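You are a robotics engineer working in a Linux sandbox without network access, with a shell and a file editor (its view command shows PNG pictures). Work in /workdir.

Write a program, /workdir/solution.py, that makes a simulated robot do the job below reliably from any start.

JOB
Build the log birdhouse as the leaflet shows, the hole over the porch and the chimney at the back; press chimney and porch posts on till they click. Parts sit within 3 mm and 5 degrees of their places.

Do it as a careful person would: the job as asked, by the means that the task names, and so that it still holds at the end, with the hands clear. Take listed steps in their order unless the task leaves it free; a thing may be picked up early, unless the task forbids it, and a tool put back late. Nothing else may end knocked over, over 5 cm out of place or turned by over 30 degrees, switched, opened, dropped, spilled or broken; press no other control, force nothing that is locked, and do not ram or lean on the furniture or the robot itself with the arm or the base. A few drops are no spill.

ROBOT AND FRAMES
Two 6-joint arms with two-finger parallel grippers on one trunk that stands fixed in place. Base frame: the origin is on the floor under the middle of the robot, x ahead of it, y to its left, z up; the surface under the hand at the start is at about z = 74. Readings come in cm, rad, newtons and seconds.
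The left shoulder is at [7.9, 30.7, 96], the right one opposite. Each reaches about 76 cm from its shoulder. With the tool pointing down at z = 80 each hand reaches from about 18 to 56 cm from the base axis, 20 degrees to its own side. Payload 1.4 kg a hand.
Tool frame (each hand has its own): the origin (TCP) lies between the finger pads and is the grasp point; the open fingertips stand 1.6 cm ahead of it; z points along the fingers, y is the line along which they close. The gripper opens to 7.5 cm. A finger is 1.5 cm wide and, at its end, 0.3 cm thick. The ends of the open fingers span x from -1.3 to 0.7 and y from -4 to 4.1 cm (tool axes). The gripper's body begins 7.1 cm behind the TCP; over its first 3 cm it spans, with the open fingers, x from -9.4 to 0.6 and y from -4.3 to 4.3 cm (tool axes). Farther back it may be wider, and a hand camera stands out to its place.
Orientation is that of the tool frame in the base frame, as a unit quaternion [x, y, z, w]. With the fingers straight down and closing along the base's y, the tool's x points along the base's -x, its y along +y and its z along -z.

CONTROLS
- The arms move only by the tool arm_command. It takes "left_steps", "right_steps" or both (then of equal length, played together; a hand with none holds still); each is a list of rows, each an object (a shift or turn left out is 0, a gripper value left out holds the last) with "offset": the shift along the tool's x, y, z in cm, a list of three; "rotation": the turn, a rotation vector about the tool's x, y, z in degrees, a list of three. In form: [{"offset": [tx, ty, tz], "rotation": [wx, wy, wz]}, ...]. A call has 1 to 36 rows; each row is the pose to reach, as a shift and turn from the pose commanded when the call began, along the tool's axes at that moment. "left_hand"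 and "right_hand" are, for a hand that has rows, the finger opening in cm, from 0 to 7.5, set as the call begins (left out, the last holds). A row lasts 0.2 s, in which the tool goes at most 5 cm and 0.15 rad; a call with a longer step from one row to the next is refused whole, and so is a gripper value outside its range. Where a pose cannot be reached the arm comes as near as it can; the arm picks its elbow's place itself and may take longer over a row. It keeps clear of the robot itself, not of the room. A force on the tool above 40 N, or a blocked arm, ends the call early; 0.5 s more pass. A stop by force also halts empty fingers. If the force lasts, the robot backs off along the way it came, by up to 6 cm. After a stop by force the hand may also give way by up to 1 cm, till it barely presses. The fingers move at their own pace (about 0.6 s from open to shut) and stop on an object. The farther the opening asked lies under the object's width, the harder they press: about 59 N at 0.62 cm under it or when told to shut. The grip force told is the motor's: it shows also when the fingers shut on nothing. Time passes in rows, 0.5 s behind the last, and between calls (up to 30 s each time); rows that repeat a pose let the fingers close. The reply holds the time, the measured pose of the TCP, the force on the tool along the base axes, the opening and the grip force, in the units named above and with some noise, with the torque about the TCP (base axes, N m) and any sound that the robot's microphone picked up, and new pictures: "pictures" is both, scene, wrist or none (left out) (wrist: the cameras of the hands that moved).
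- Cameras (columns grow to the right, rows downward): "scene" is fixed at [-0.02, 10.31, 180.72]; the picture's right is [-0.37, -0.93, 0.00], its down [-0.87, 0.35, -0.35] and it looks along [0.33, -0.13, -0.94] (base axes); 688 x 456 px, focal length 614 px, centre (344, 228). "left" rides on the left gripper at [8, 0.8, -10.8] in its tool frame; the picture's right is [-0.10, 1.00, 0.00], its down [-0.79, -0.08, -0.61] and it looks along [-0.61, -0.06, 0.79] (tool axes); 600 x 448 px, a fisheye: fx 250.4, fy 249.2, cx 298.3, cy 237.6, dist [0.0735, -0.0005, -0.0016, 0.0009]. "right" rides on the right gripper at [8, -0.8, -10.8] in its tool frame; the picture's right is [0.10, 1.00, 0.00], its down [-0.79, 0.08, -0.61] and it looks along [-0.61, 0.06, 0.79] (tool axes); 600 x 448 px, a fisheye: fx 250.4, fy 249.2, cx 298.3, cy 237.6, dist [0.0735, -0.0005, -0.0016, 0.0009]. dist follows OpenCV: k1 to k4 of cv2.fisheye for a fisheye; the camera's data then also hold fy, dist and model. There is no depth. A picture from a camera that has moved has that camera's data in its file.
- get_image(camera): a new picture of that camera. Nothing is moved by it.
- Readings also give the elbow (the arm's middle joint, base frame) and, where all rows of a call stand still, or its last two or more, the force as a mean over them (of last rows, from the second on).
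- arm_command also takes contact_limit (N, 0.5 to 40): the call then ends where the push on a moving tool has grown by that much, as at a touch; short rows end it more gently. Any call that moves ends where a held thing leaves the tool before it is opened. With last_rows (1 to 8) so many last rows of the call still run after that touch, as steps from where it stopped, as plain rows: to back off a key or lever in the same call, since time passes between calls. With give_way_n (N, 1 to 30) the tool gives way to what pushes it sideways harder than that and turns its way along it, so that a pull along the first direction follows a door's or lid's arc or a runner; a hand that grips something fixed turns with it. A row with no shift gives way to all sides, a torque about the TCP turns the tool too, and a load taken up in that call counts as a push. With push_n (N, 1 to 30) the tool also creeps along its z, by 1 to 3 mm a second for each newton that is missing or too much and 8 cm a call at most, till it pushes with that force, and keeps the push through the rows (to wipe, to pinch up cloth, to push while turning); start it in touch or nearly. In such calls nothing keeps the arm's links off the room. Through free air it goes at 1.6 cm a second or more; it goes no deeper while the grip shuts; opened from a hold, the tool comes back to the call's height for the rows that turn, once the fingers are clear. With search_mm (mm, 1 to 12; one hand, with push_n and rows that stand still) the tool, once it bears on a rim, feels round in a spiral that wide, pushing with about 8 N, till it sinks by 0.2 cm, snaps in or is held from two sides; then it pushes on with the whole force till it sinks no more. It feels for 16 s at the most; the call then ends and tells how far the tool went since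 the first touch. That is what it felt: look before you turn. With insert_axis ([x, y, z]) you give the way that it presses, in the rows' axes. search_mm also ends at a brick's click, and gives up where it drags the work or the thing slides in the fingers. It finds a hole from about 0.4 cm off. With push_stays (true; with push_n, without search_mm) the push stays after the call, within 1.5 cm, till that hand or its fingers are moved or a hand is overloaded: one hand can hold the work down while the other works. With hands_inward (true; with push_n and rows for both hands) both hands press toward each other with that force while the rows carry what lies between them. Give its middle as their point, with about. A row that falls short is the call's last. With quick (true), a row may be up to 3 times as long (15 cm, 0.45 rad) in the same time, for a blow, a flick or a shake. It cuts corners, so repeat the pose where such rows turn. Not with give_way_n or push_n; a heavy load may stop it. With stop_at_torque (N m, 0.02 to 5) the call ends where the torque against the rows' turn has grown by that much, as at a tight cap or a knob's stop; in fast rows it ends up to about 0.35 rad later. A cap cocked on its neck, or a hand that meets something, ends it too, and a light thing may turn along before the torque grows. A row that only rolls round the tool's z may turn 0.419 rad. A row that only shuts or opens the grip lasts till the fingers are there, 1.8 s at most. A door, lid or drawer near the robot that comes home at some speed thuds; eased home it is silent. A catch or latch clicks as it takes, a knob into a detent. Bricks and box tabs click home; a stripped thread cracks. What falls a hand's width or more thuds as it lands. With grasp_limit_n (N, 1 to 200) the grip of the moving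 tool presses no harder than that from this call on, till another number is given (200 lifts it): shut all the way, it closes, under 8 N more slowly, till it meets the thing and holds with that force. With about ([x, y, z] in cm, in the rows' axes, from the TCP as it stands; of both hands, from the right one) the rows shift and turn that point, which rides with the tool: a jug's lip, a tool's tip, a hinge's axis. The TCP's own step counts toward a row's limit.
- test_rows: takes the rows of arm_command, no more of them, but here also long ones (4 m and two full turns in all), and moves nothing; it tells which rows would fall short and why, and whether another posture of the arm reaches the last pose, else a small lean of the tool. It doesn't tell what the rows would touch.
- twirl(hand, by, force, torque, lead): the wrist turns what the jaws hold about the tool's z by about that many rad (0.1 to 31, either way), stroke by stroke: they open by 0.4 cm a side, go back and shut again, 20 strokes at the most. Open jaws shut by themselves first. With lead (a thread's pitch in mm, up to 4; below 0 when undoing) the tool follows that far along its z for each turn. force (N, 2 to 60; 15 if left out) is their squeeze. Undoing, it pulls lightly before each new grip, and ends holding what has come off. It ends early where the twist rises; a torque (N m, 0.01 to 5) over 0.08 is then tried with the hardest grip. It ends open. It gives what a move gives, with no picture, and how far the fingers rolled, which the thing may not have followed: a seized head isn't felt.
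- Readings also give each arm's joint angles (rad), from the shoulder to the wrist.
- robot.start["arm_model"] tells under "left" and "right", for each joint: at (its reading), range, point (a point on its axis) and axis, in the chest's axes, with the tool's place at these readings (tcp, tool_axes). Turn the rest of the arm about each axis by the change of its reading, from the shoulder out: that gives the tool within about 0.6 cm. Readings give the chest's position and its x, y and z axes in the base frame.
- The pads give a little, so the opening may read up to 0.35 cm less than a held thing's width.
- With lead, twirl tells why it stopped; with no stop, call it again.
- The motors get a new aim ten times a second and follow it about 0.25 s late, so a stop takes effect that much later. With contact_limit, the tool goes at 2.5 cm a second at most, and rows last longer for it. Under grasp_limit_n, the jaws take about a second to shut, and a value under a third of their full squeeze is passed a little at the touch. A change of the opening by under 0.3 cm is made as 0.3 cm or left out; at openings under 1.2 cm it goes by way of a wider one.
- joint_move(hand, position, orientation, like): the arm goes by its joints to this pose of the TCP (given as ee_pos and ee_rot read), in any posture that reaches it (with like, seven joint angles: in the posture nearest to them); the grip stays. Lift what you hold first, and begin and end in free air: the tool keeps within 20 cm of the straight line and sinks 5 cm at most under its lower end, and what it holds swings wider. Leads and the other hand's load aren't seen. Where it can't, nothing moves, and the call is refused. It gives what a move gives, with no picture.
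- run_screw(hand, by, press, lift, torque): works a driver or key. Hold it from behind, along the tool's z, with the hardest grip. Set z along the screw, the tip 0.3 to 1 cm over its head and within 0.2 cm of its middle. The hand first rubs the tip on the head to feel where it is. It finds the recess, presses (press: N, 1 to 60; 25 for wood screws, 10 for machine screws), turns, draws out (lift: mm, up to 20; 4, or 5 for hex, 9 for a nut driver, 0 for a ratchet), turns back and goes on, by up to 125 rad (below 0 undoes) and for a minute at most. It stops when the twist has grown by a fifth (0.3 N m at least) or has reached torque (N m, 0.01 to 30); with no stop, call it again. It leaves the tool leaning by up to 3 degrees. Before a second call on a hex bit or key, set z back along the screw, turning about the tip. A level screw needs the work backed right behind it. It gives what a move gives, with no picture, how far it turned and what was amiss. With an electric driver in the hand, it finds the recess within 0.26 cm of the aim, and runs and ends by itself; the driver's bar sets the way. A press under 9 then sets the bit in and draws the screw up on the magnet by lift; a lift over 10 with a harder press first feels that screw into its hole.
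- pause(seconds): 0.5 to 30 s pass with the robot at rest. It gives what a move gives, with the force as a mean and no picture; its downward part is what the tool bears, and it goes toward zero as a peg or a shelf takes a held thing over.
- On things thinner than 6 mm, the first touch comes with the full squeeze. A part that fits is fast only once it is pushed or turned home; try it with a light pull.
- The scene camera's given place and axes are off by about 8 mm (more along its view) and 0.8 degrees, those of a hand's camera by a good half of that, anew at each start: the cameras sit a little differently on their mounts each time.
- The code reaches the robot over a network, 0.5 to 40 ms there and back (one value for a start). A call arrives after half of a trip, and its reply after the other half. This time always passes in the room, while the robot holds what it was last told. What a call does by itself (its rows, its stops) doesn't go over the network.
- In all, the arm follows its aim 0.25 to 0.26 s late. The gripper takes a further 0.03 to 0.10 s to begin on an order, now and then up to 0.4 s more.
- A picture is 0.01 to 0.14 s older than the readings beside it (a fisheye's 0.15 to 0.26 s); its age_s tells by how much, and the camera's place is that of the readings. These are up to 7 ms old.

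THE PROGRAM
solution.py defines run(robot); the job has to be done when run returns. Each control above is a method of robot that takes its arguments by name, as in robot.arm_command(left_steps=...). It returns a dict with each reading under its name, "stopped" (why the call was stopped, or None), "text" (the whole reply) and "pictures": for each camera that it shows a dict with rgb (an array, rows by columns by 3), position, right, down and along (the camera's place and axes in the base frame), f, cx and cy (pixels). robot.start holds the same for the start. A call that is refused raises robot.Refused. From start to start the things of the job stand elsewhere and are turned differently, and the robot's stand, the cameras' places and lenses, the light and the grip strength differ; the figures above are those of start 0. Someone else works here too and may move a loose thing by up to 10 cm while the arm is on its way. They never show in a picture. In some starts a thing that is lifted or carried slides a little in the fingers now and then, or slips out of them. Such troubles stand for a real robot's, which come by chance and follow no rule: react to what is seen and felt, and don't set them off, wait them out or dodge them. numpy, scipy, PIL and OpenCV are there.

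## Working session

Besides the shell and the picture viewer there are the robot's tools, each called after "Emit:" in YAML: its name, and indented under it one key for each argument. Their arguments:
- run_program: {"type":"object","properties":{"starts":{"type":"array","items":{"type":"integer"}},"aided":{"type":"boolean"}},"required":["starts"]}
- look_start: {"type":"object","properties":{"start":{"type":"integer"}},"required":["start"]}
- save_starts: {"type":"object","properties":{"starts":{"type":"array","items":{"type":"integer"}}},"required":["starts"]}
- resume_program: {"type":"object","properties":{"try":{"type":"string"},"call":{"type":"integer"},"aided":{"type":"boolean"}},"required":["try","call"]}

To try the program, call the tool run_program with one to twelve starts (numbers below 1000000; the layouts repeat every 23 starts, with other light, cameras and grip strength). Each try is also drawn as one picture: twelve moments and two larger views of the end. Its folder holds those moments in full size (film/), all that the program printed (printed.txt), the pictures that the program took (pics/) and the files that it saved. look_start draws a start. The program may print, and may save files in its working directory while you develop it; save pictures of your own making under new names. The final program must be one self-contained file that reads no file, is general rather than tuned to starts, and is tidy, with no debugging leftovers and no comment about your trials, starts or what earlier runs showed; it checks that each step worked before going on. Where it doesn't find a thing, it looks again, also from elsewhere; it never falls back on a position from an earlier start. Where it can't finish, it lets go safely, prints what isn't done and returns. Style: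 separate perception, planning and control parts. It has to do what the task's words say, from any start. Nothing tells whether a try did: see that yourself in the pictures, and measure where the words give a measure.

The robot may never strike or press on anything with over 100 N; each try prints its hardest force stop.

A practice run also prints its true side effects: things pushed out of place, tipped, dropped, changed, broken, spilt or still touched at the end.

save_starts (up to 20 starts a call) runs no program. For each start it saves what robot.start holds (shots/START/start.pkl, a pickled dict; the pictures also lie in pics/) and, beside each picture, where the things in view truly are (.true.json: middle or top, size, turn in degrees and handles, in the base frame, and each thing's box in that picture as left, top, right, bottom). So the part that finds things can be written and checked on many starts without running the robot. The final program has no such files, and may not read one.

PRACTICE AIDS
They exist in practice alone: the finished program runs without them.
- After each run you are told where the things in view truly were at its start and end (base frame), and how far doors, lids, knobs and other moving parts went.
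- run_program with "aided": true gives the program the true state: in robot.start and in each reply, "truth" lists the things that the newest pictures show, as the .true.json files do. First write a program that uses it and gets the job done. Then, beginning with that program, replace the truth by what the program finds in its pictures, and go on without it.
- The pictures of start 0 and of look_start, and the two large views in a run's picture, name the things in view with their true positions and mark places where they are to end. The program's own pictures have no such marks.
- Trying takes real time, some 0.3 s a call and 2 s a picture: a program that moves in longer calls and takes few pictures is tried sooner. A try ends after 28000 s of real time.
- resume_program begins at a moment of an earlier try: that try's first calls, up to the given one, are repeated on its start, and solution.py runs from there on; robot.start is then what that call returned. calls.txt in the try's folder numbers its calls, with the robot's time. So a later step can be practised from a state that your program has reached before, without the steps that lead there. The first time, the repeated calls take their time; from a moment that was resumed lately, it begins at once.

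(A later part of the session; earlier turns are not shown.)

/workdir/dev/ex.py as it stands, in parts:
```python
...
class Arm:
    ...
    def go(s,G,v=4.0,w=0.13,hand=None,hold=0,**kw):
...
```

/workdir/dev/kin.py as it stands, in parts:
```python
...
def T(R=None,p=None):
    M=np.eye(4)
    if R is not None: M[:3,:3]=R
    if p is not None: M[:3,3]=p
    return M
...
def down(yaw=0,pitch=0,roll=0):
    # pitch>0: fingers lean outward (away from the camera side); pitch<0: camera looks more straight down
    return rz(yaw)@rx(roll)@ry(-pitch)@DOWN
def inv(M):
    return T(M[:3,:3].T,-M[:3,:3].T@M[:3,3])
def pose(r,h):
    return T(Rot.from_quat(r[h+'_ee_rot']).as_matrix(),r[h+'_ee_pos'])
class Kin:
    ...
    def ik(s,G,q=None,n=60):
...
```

View /tmp/m1.png

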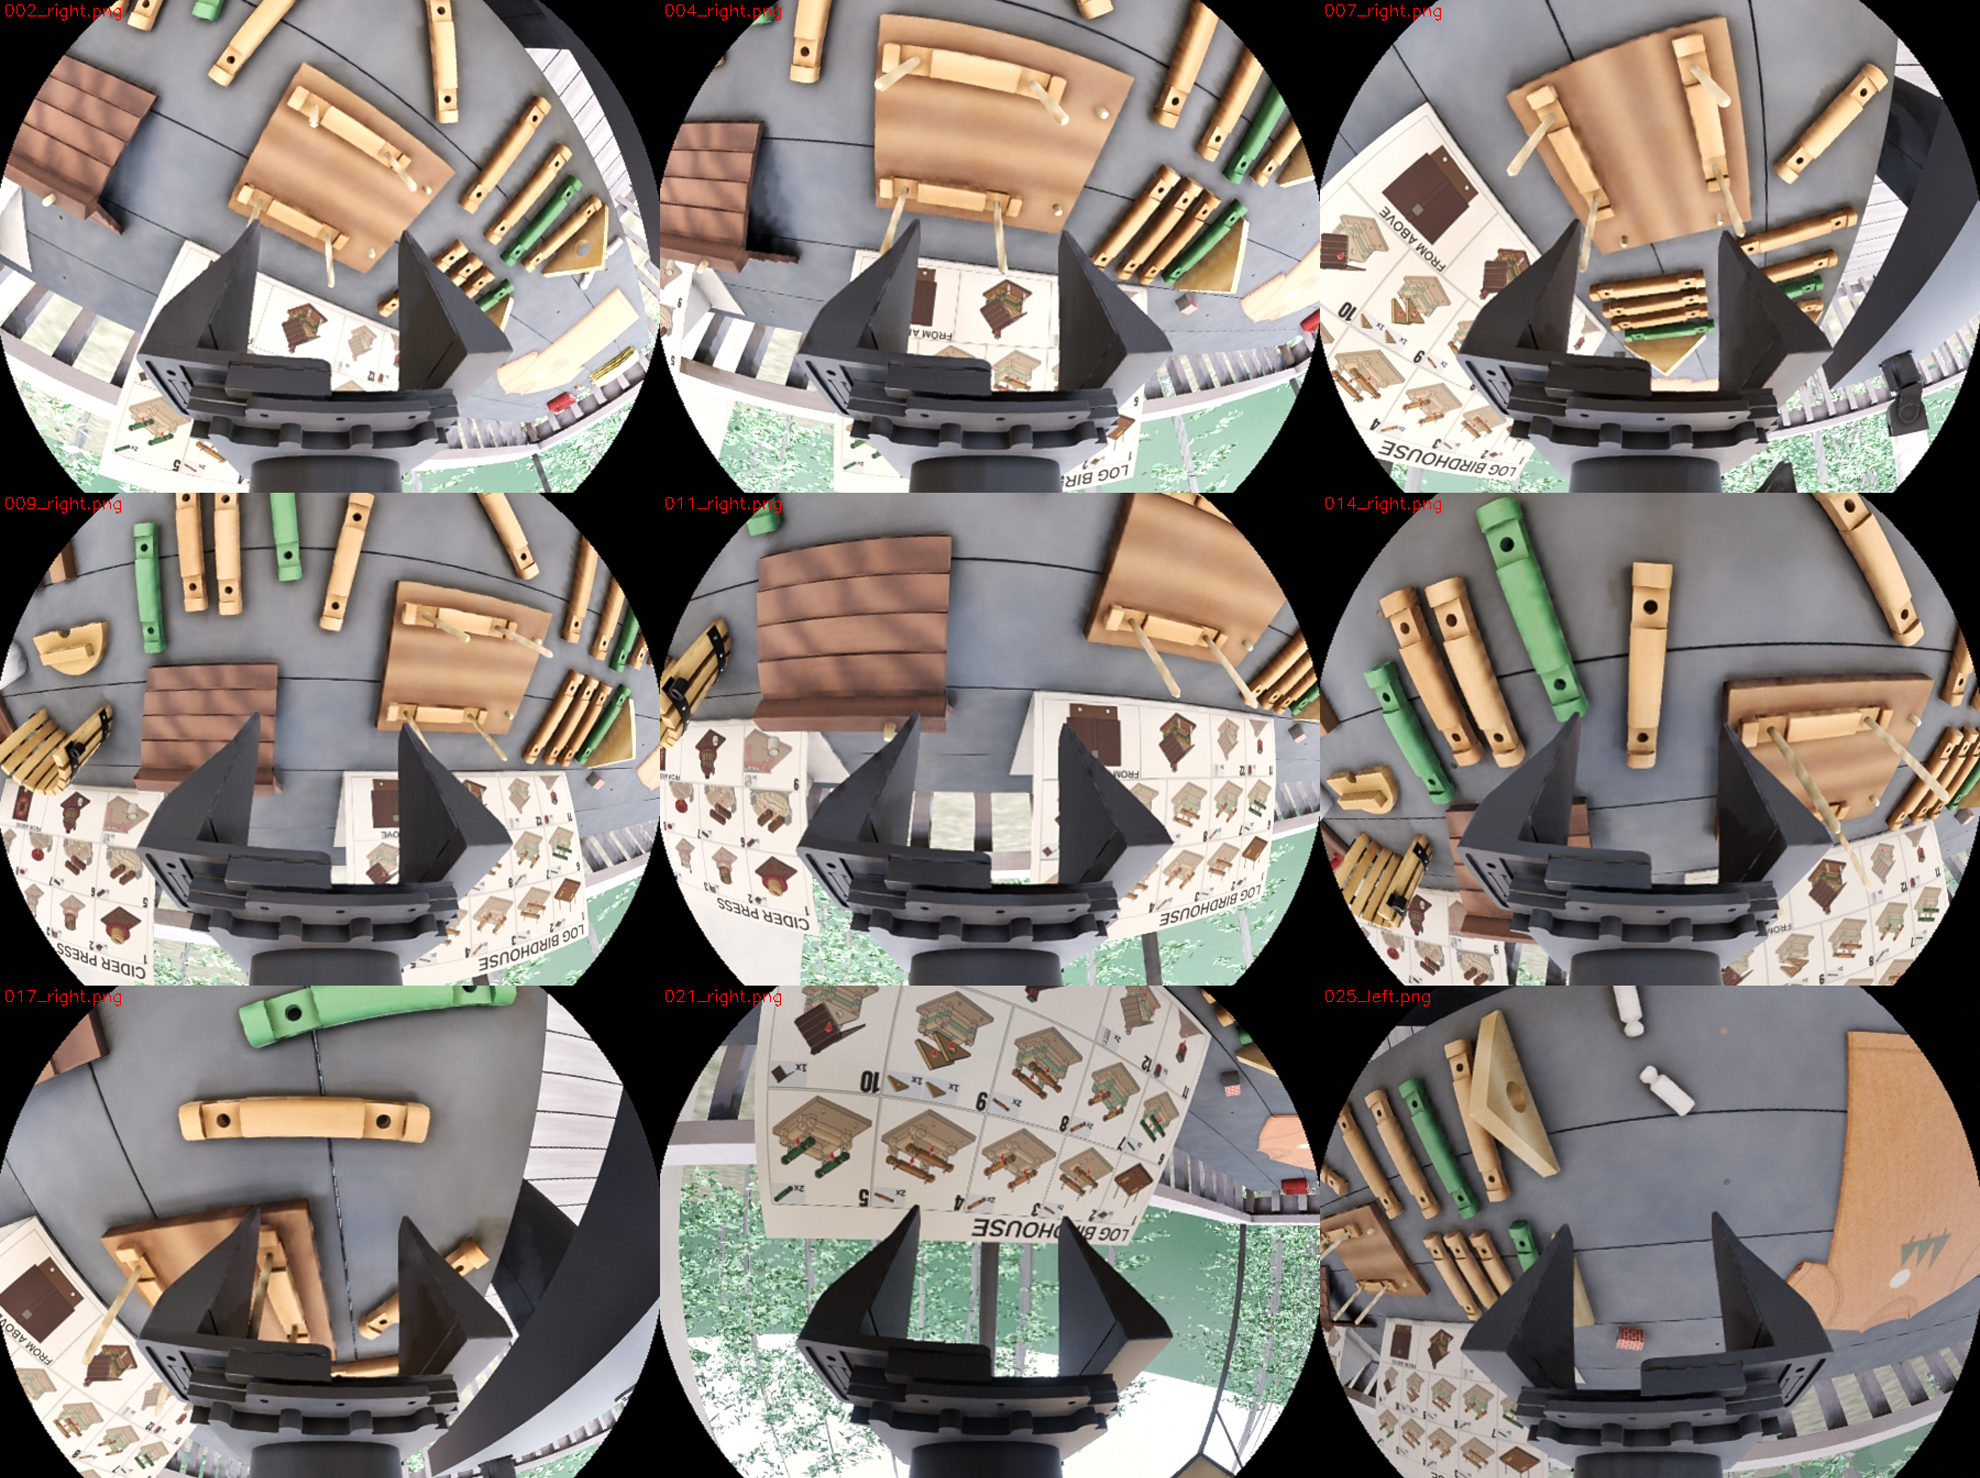

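View /tmp/m2.png

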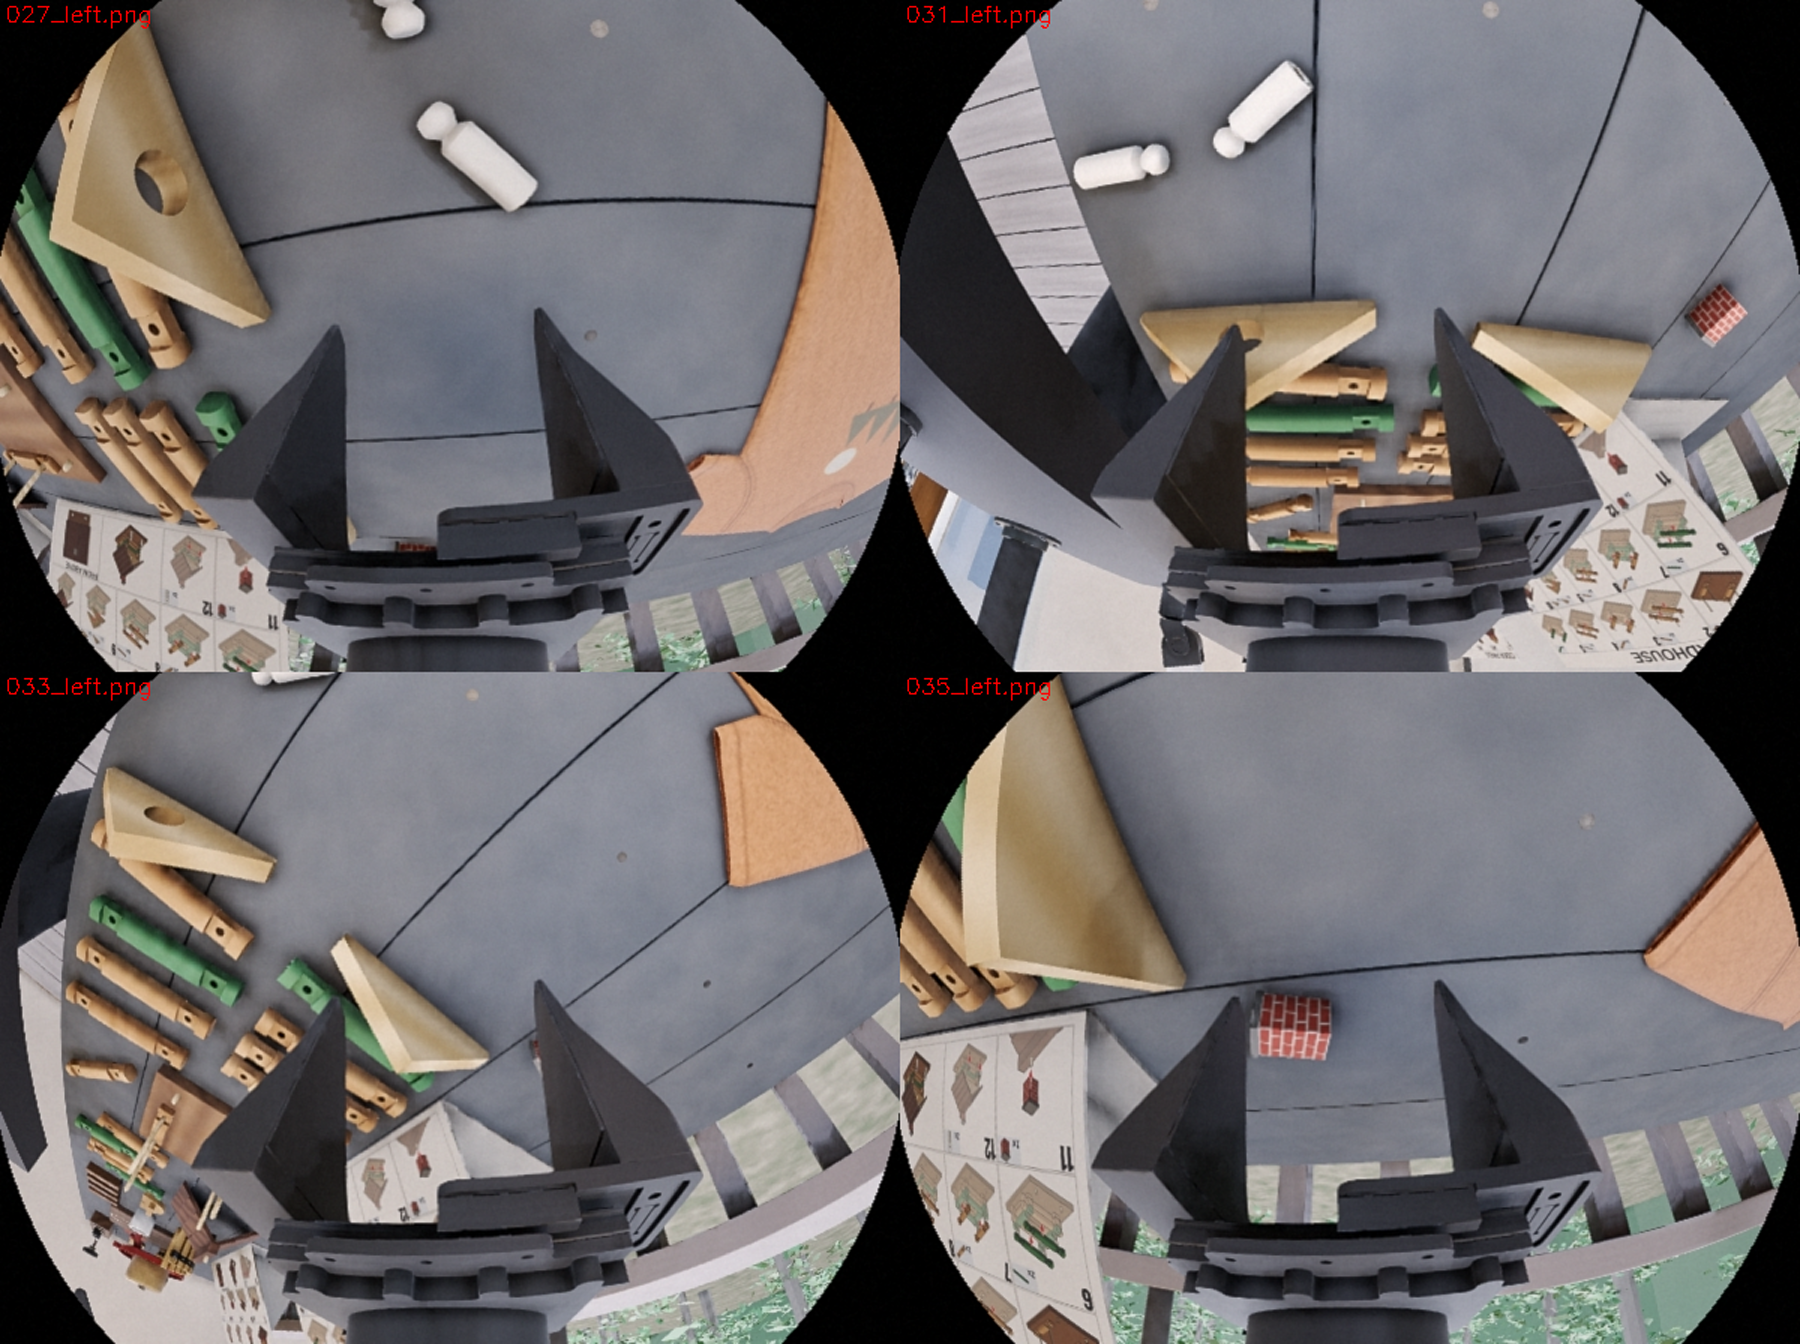

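```bash
cd /workdir; python3 - <<'E'
import pickle,numpy as np,cv2,sys
sys.path.insert(0,'dev')
from kin import *
np.set_printoptions(precision=2,suppress=True,linewidth=200)
for s in range(0,23,3):
    st=pickle.load(open(f'shots/{s}/start.pkl','rb'))
    for h in('left','right'):
        p=st['pictures'][h]; C=T(np.array([p['right'],p['down'],p['along']]).T,p['position']); M=inv(pose(st,h))@C
        print(s,h,p['rgb'].shape,p['f'],p['fy'],p['cx'],p['cy'],list(p['dist']),M[:3,3],M[:3,2],M[:3,0])
d='runs/004_start0/pics/'
def crop(f,x,y,w,h,s): return cv2.resize(cv2.imread(d+f)[y:y+h,x:x+w],None,fx=s,fy=s,interpolation=cv2.INTER_CUBIC)
a=crop('017_right.png',130,80,300,90,5); b=crop('004_right.png',170,10,300,120,5); c=crop('014_right.png',300,160,300,110,5)
cv2.imwrite('/tmp/m1.png',np.vstack([a,b,c]))
E
```

```text
0 left (448, 600, 3) 250.4 249.2 298.3 237.6 [np.float64(0.0735), np.float64(-0.0005), np.float64(-0.0016), np.float64(0.0009)] [  8.04   0.84 -10.83] [-0.61 -0.06  0.79] [-0.1  1.   0. ]
0 right (448, 600, 3) 250.4 249.2 298.3 237.6 [np.float64(0.0735), np.float64(-0.0005), np.float64(-0.0016), np.float64(0.0009)] [  7.97  -0.88 -10.83] [-0.61  0.06  0.79] [0.1 1.  0. ]
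3 left (448, 600, 3) 250.4 249.2 298.3 237.6 [np.float64(0.0735), np.float64(-0.0005), np.float64(-0.0016), np.float64(0.0009)] [  8.07   0.81 -10.84] [-0.61 -0.06  0.79] [-0.1  1.  -0. ]
3 right (448, 600, 3) 250.4 249.2 298.3 237.6 [np.float64(0.0735), np.float64(-0.0005), np.float64(-0.0016), np.float64(0.0009)] [  7.9   -0.87 -10.84] [-0.61  0.06  0.79] [0.1 1.  0. ]
6 left (448, 600, 3) 250.4 249.2 298.3 237.6 [np.float64(0.0735), np.float64(-0.0005), np.float64(-0.0016), np.float64(0.0009)] [  7.96   0.69 -10.87] [-0.61 -0.06  0.79] [-0.1  1.   0. ]
6 right (448, 600, 3) 250.4 249.2 298.3 237.6 [np.float64(0.0735), np.float64(-0.0005), np.float64(-0.0016), np.float64(0.0009)] [  7.92  -0.66 -10.82] [-0.61  0.06  0.79] [0.1 1.  0. ]
9 left (448, 600, 3) 250.4 249.2 298.3 237.6 [np.float64(0.0735), np.float64(-0.0005), np.float64(-0.0016), np.float64(0.0009)] [  7.99   0.69 -10.85] [-0.61 -0.06  0.79] [-0.1  1.  -0. ]
9 right (448, 600, 3) 250.4 249.2 298.3 237.6 [np.float64(0.0735), np.float64(-0.0005), np.float64(-0.0016), np.float64(0.0009)] [  7.91  -0.74 -10.79] [-0.61  0.06  0.79] [ 0.1  1.  -0. ]
12 left (448, 600, 3) 250.4 249.2 298.3 237.6 [np.float64(0.0735), np.float64(-0.0005), np.float64(-0.0016), np.float64(0.0009)] [  8.02   0.68 -10.83] [-0.61 -0.06  0.79] [-0.1  1.  -0. ]
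12 right (448, 600, 3) 250.4 249.2 298.3 237.6 [np.float64(0.0735), np.float64(-0.0005), np.float64(-0.0016), np.float64(0.0009)] [  7.89  -0.73 -10.78] [-0.61  0.06  0.79] [0.1 1.  0. ]
15 left (448, 600, 3) 250.4 249.2 298.3 237.6 [np.float64(0.0735), np.float64(-0.0005), np.float64(-0.0016), np.float64(0.0009)] [  8.01   0.74 -10.85] [-0.61 -0.06  0.79] [-0.1  1.  -0. ]
15 right (448, 600, 3) 250.4 249.2 298.3 237.6 [np.float64(0.0735), np.float64(-0.0005), np.float64(-0.0016), np.float64(0.0009)] [  7.9   -0.77 -10.83] [-0.61  0.06  0.79] [ 0.1  1.  -0. ]
18 left (448, 600, 3) 250.4 249.2 298.3 237.6 [np.float64(0.0735), np.float64(-0.0005), np.float64(-0.0016), np.float64(0.0009)] [  7.96   0.8  -10.81] [-0.61 -0.06  0.79] [-0.1  1.   0. ]
18 right (448, 600, 3) 250.4 249.2 298.3 237.6 [np.float64(0.0735), np.float64(-0.0005), np.float64(-0.0016), np.float64(0.0009)] [  8.08  -0.79 -10.81] [-0.61  0.06  0.79] [0.1 1.  0. ]
21 left (448, 600, 3) 250.4 249.2 298.3 237.6 [np.float64(0.0735), np.float64(-0.0005), np.float64(-0.0016), np.float64(0.0009)] [  7.9    0.75 -10.87] [-0.61 -0.06  0.79] [-0.1  1.   0. ]
21 right (448, 600, 3) 250.4 249.2 298.3 237.6 [np.float64(0.0735), np.float64(-0.0005), np.float64(-0.0016), np.float64(0.0009)] [  8.03  -0.68 -10.82] [-0.61  0.06  0.79] [ 0.1  1.  -0. ]
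```

View /tmp/m1.png

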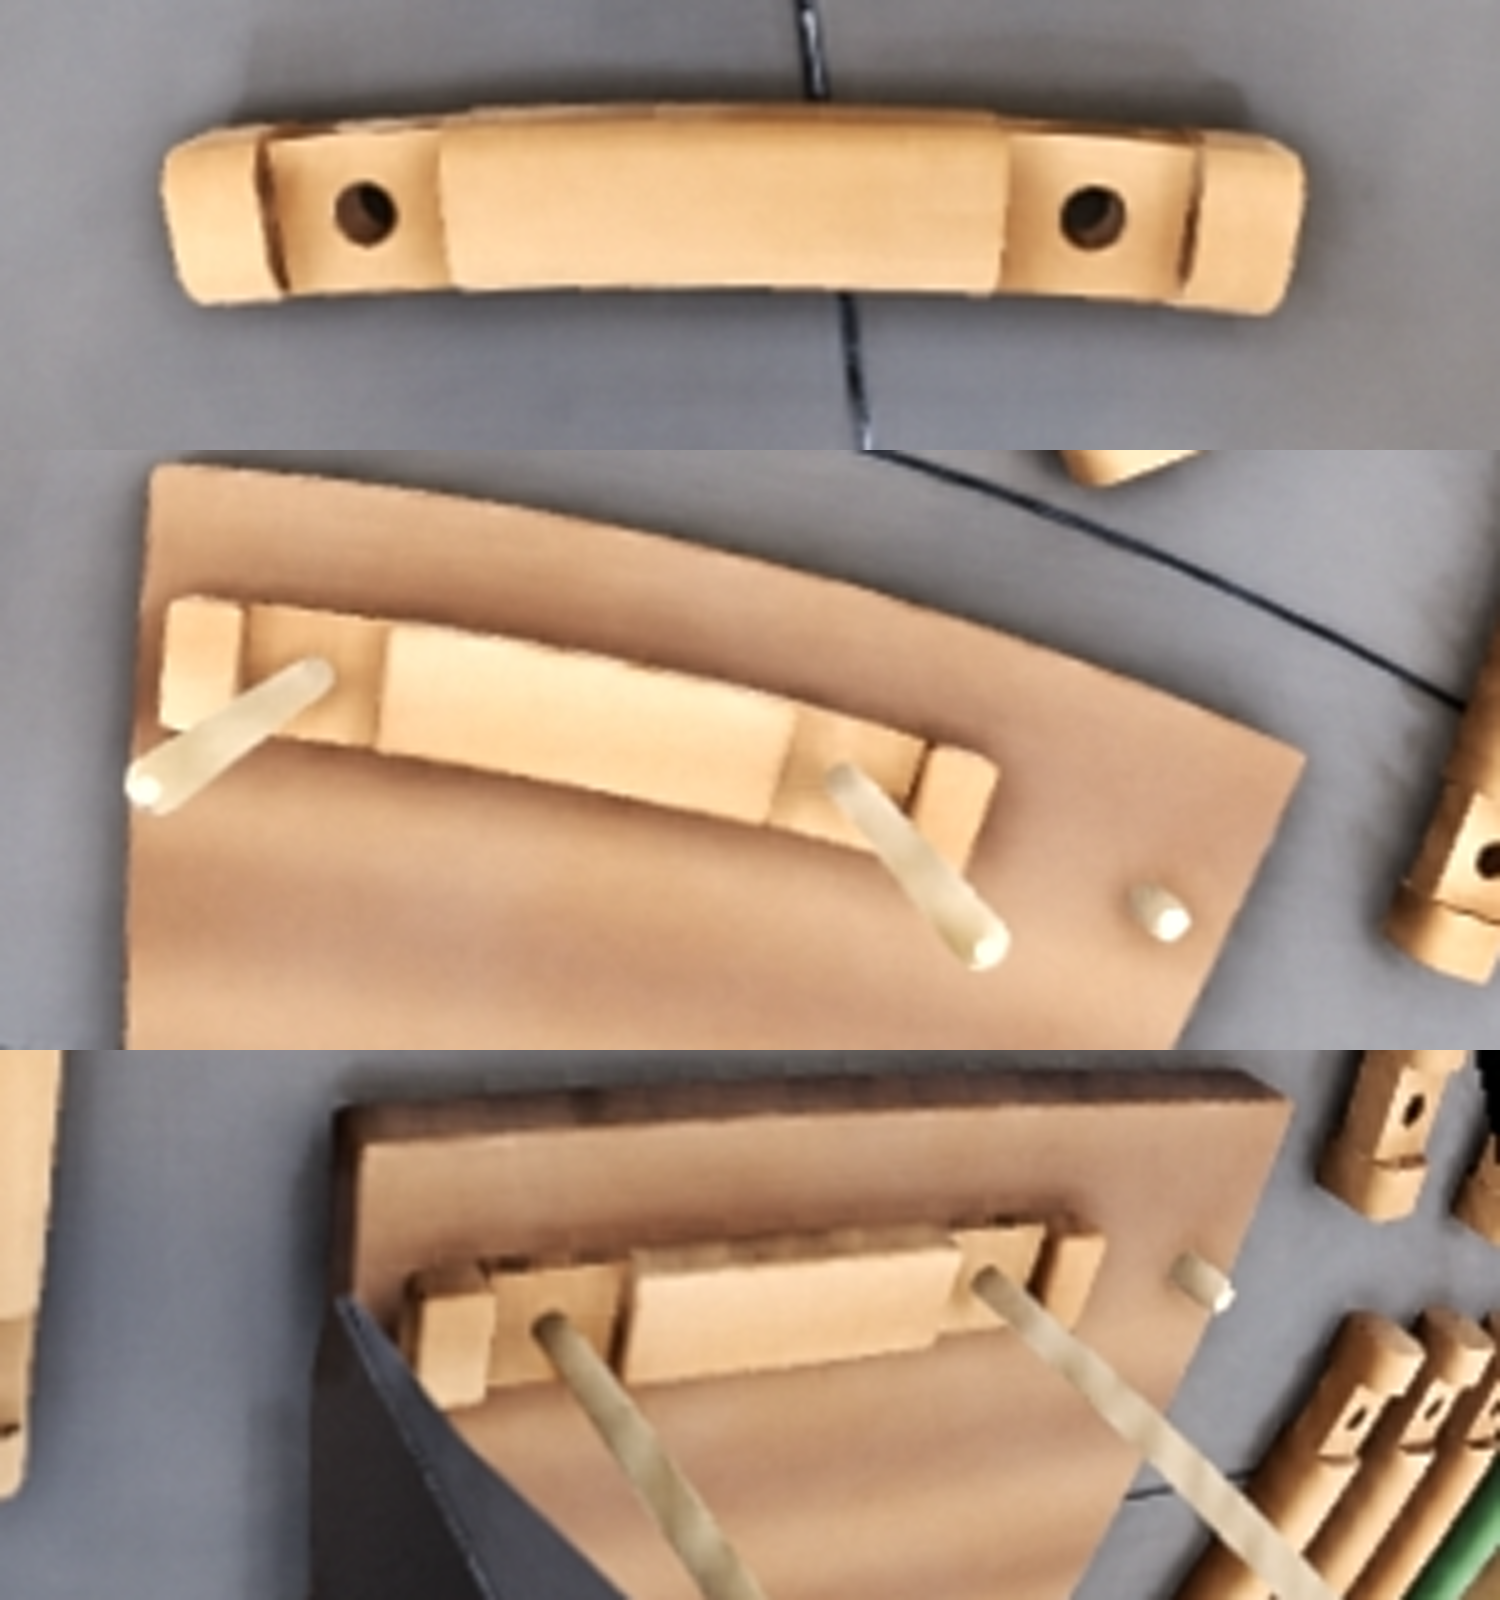

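```bash
cd /workdir; cat > solution.py <<'E'
import sys,os
sys.path.insert(0,'/workdir/dev')
from ex import *
def run(robot):
    rng=np.random.default_rng(int(robot.start['left_ee_pos'][0]*100))
    A={h:Arm(robot,h) for h in('left','right')}
    D=[]
    def snap(a,tag,cam=None):
        r=robot.get_image(camera=cam or a.h)
        D.append(dict(tag=tag,h=a.h,cam=cam or a.h,pic=r['pictures'][cam or a.h],read={k:v for k,v in a.last.items() if k not in('pictures','text','truth')},truth=r.get('truth'),cmd=a.cmd))
    for h,sg in(('left',1),('right',-1)):
        A[h].go(T(down(0,0),[32,sg*42,98]))
    for h,sg in(('left',1),('right',-1)):
        a=A[h]; K=Kin(robot.start,h)
        for w in(7.5,5,3,1.5,0):
            a.go(T(down(0,15),[45,sg*42 if sg>0 else -32,93]),hand=w,hold=5); snap(a,'fing')
        a.go(a.cmd,hand=7.5,hold=3)
        n=0
        while n<26:
            x,y,z=rng.uniform(28,54),sg*rng.uniform(-2,34),rng.uniform(88,95)
            rad=np.degrees(np.arctan2(y-30*sg,x-6))
            G=T(down(rad+rng.uniform(-85,85),rng.uniform(-25,35),rng.uniform(-8,8)),[x,y,z])
            q,e=K.ik(G)
            if e>0.05 or (q<K.rng[:,0]+.1).any() or (q>K.rng[:,1]-.1).any() or q[2]>2.7: continue
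            a.go(G,hold=2); snap(a,'cal'); n+=1
        a.go(T(down(0,0),[32,sg*42,98]))
    L,R=A['left'],A['right']
    L.go(T(down(0,0),[40,12,95]),hand=2.0,hold=3)
    R.go(T(down(75,50),[36,-6,99]),hold=2); snap(R,'other')
    L.go(T(down(-90,0),[40,14,95]),hold=3);R.go(R.cmd); snap(R,'other')
    L.go(T(down(40,0),[40,10,95]),hold=3);R.go(R.cmd); snap(R,'other')
    snap(R,'scene','scene')
    pickle.dump(dict(start=robot.start,D=D),open('data.pkl','wb'))
E
```

```text
(no output)
```

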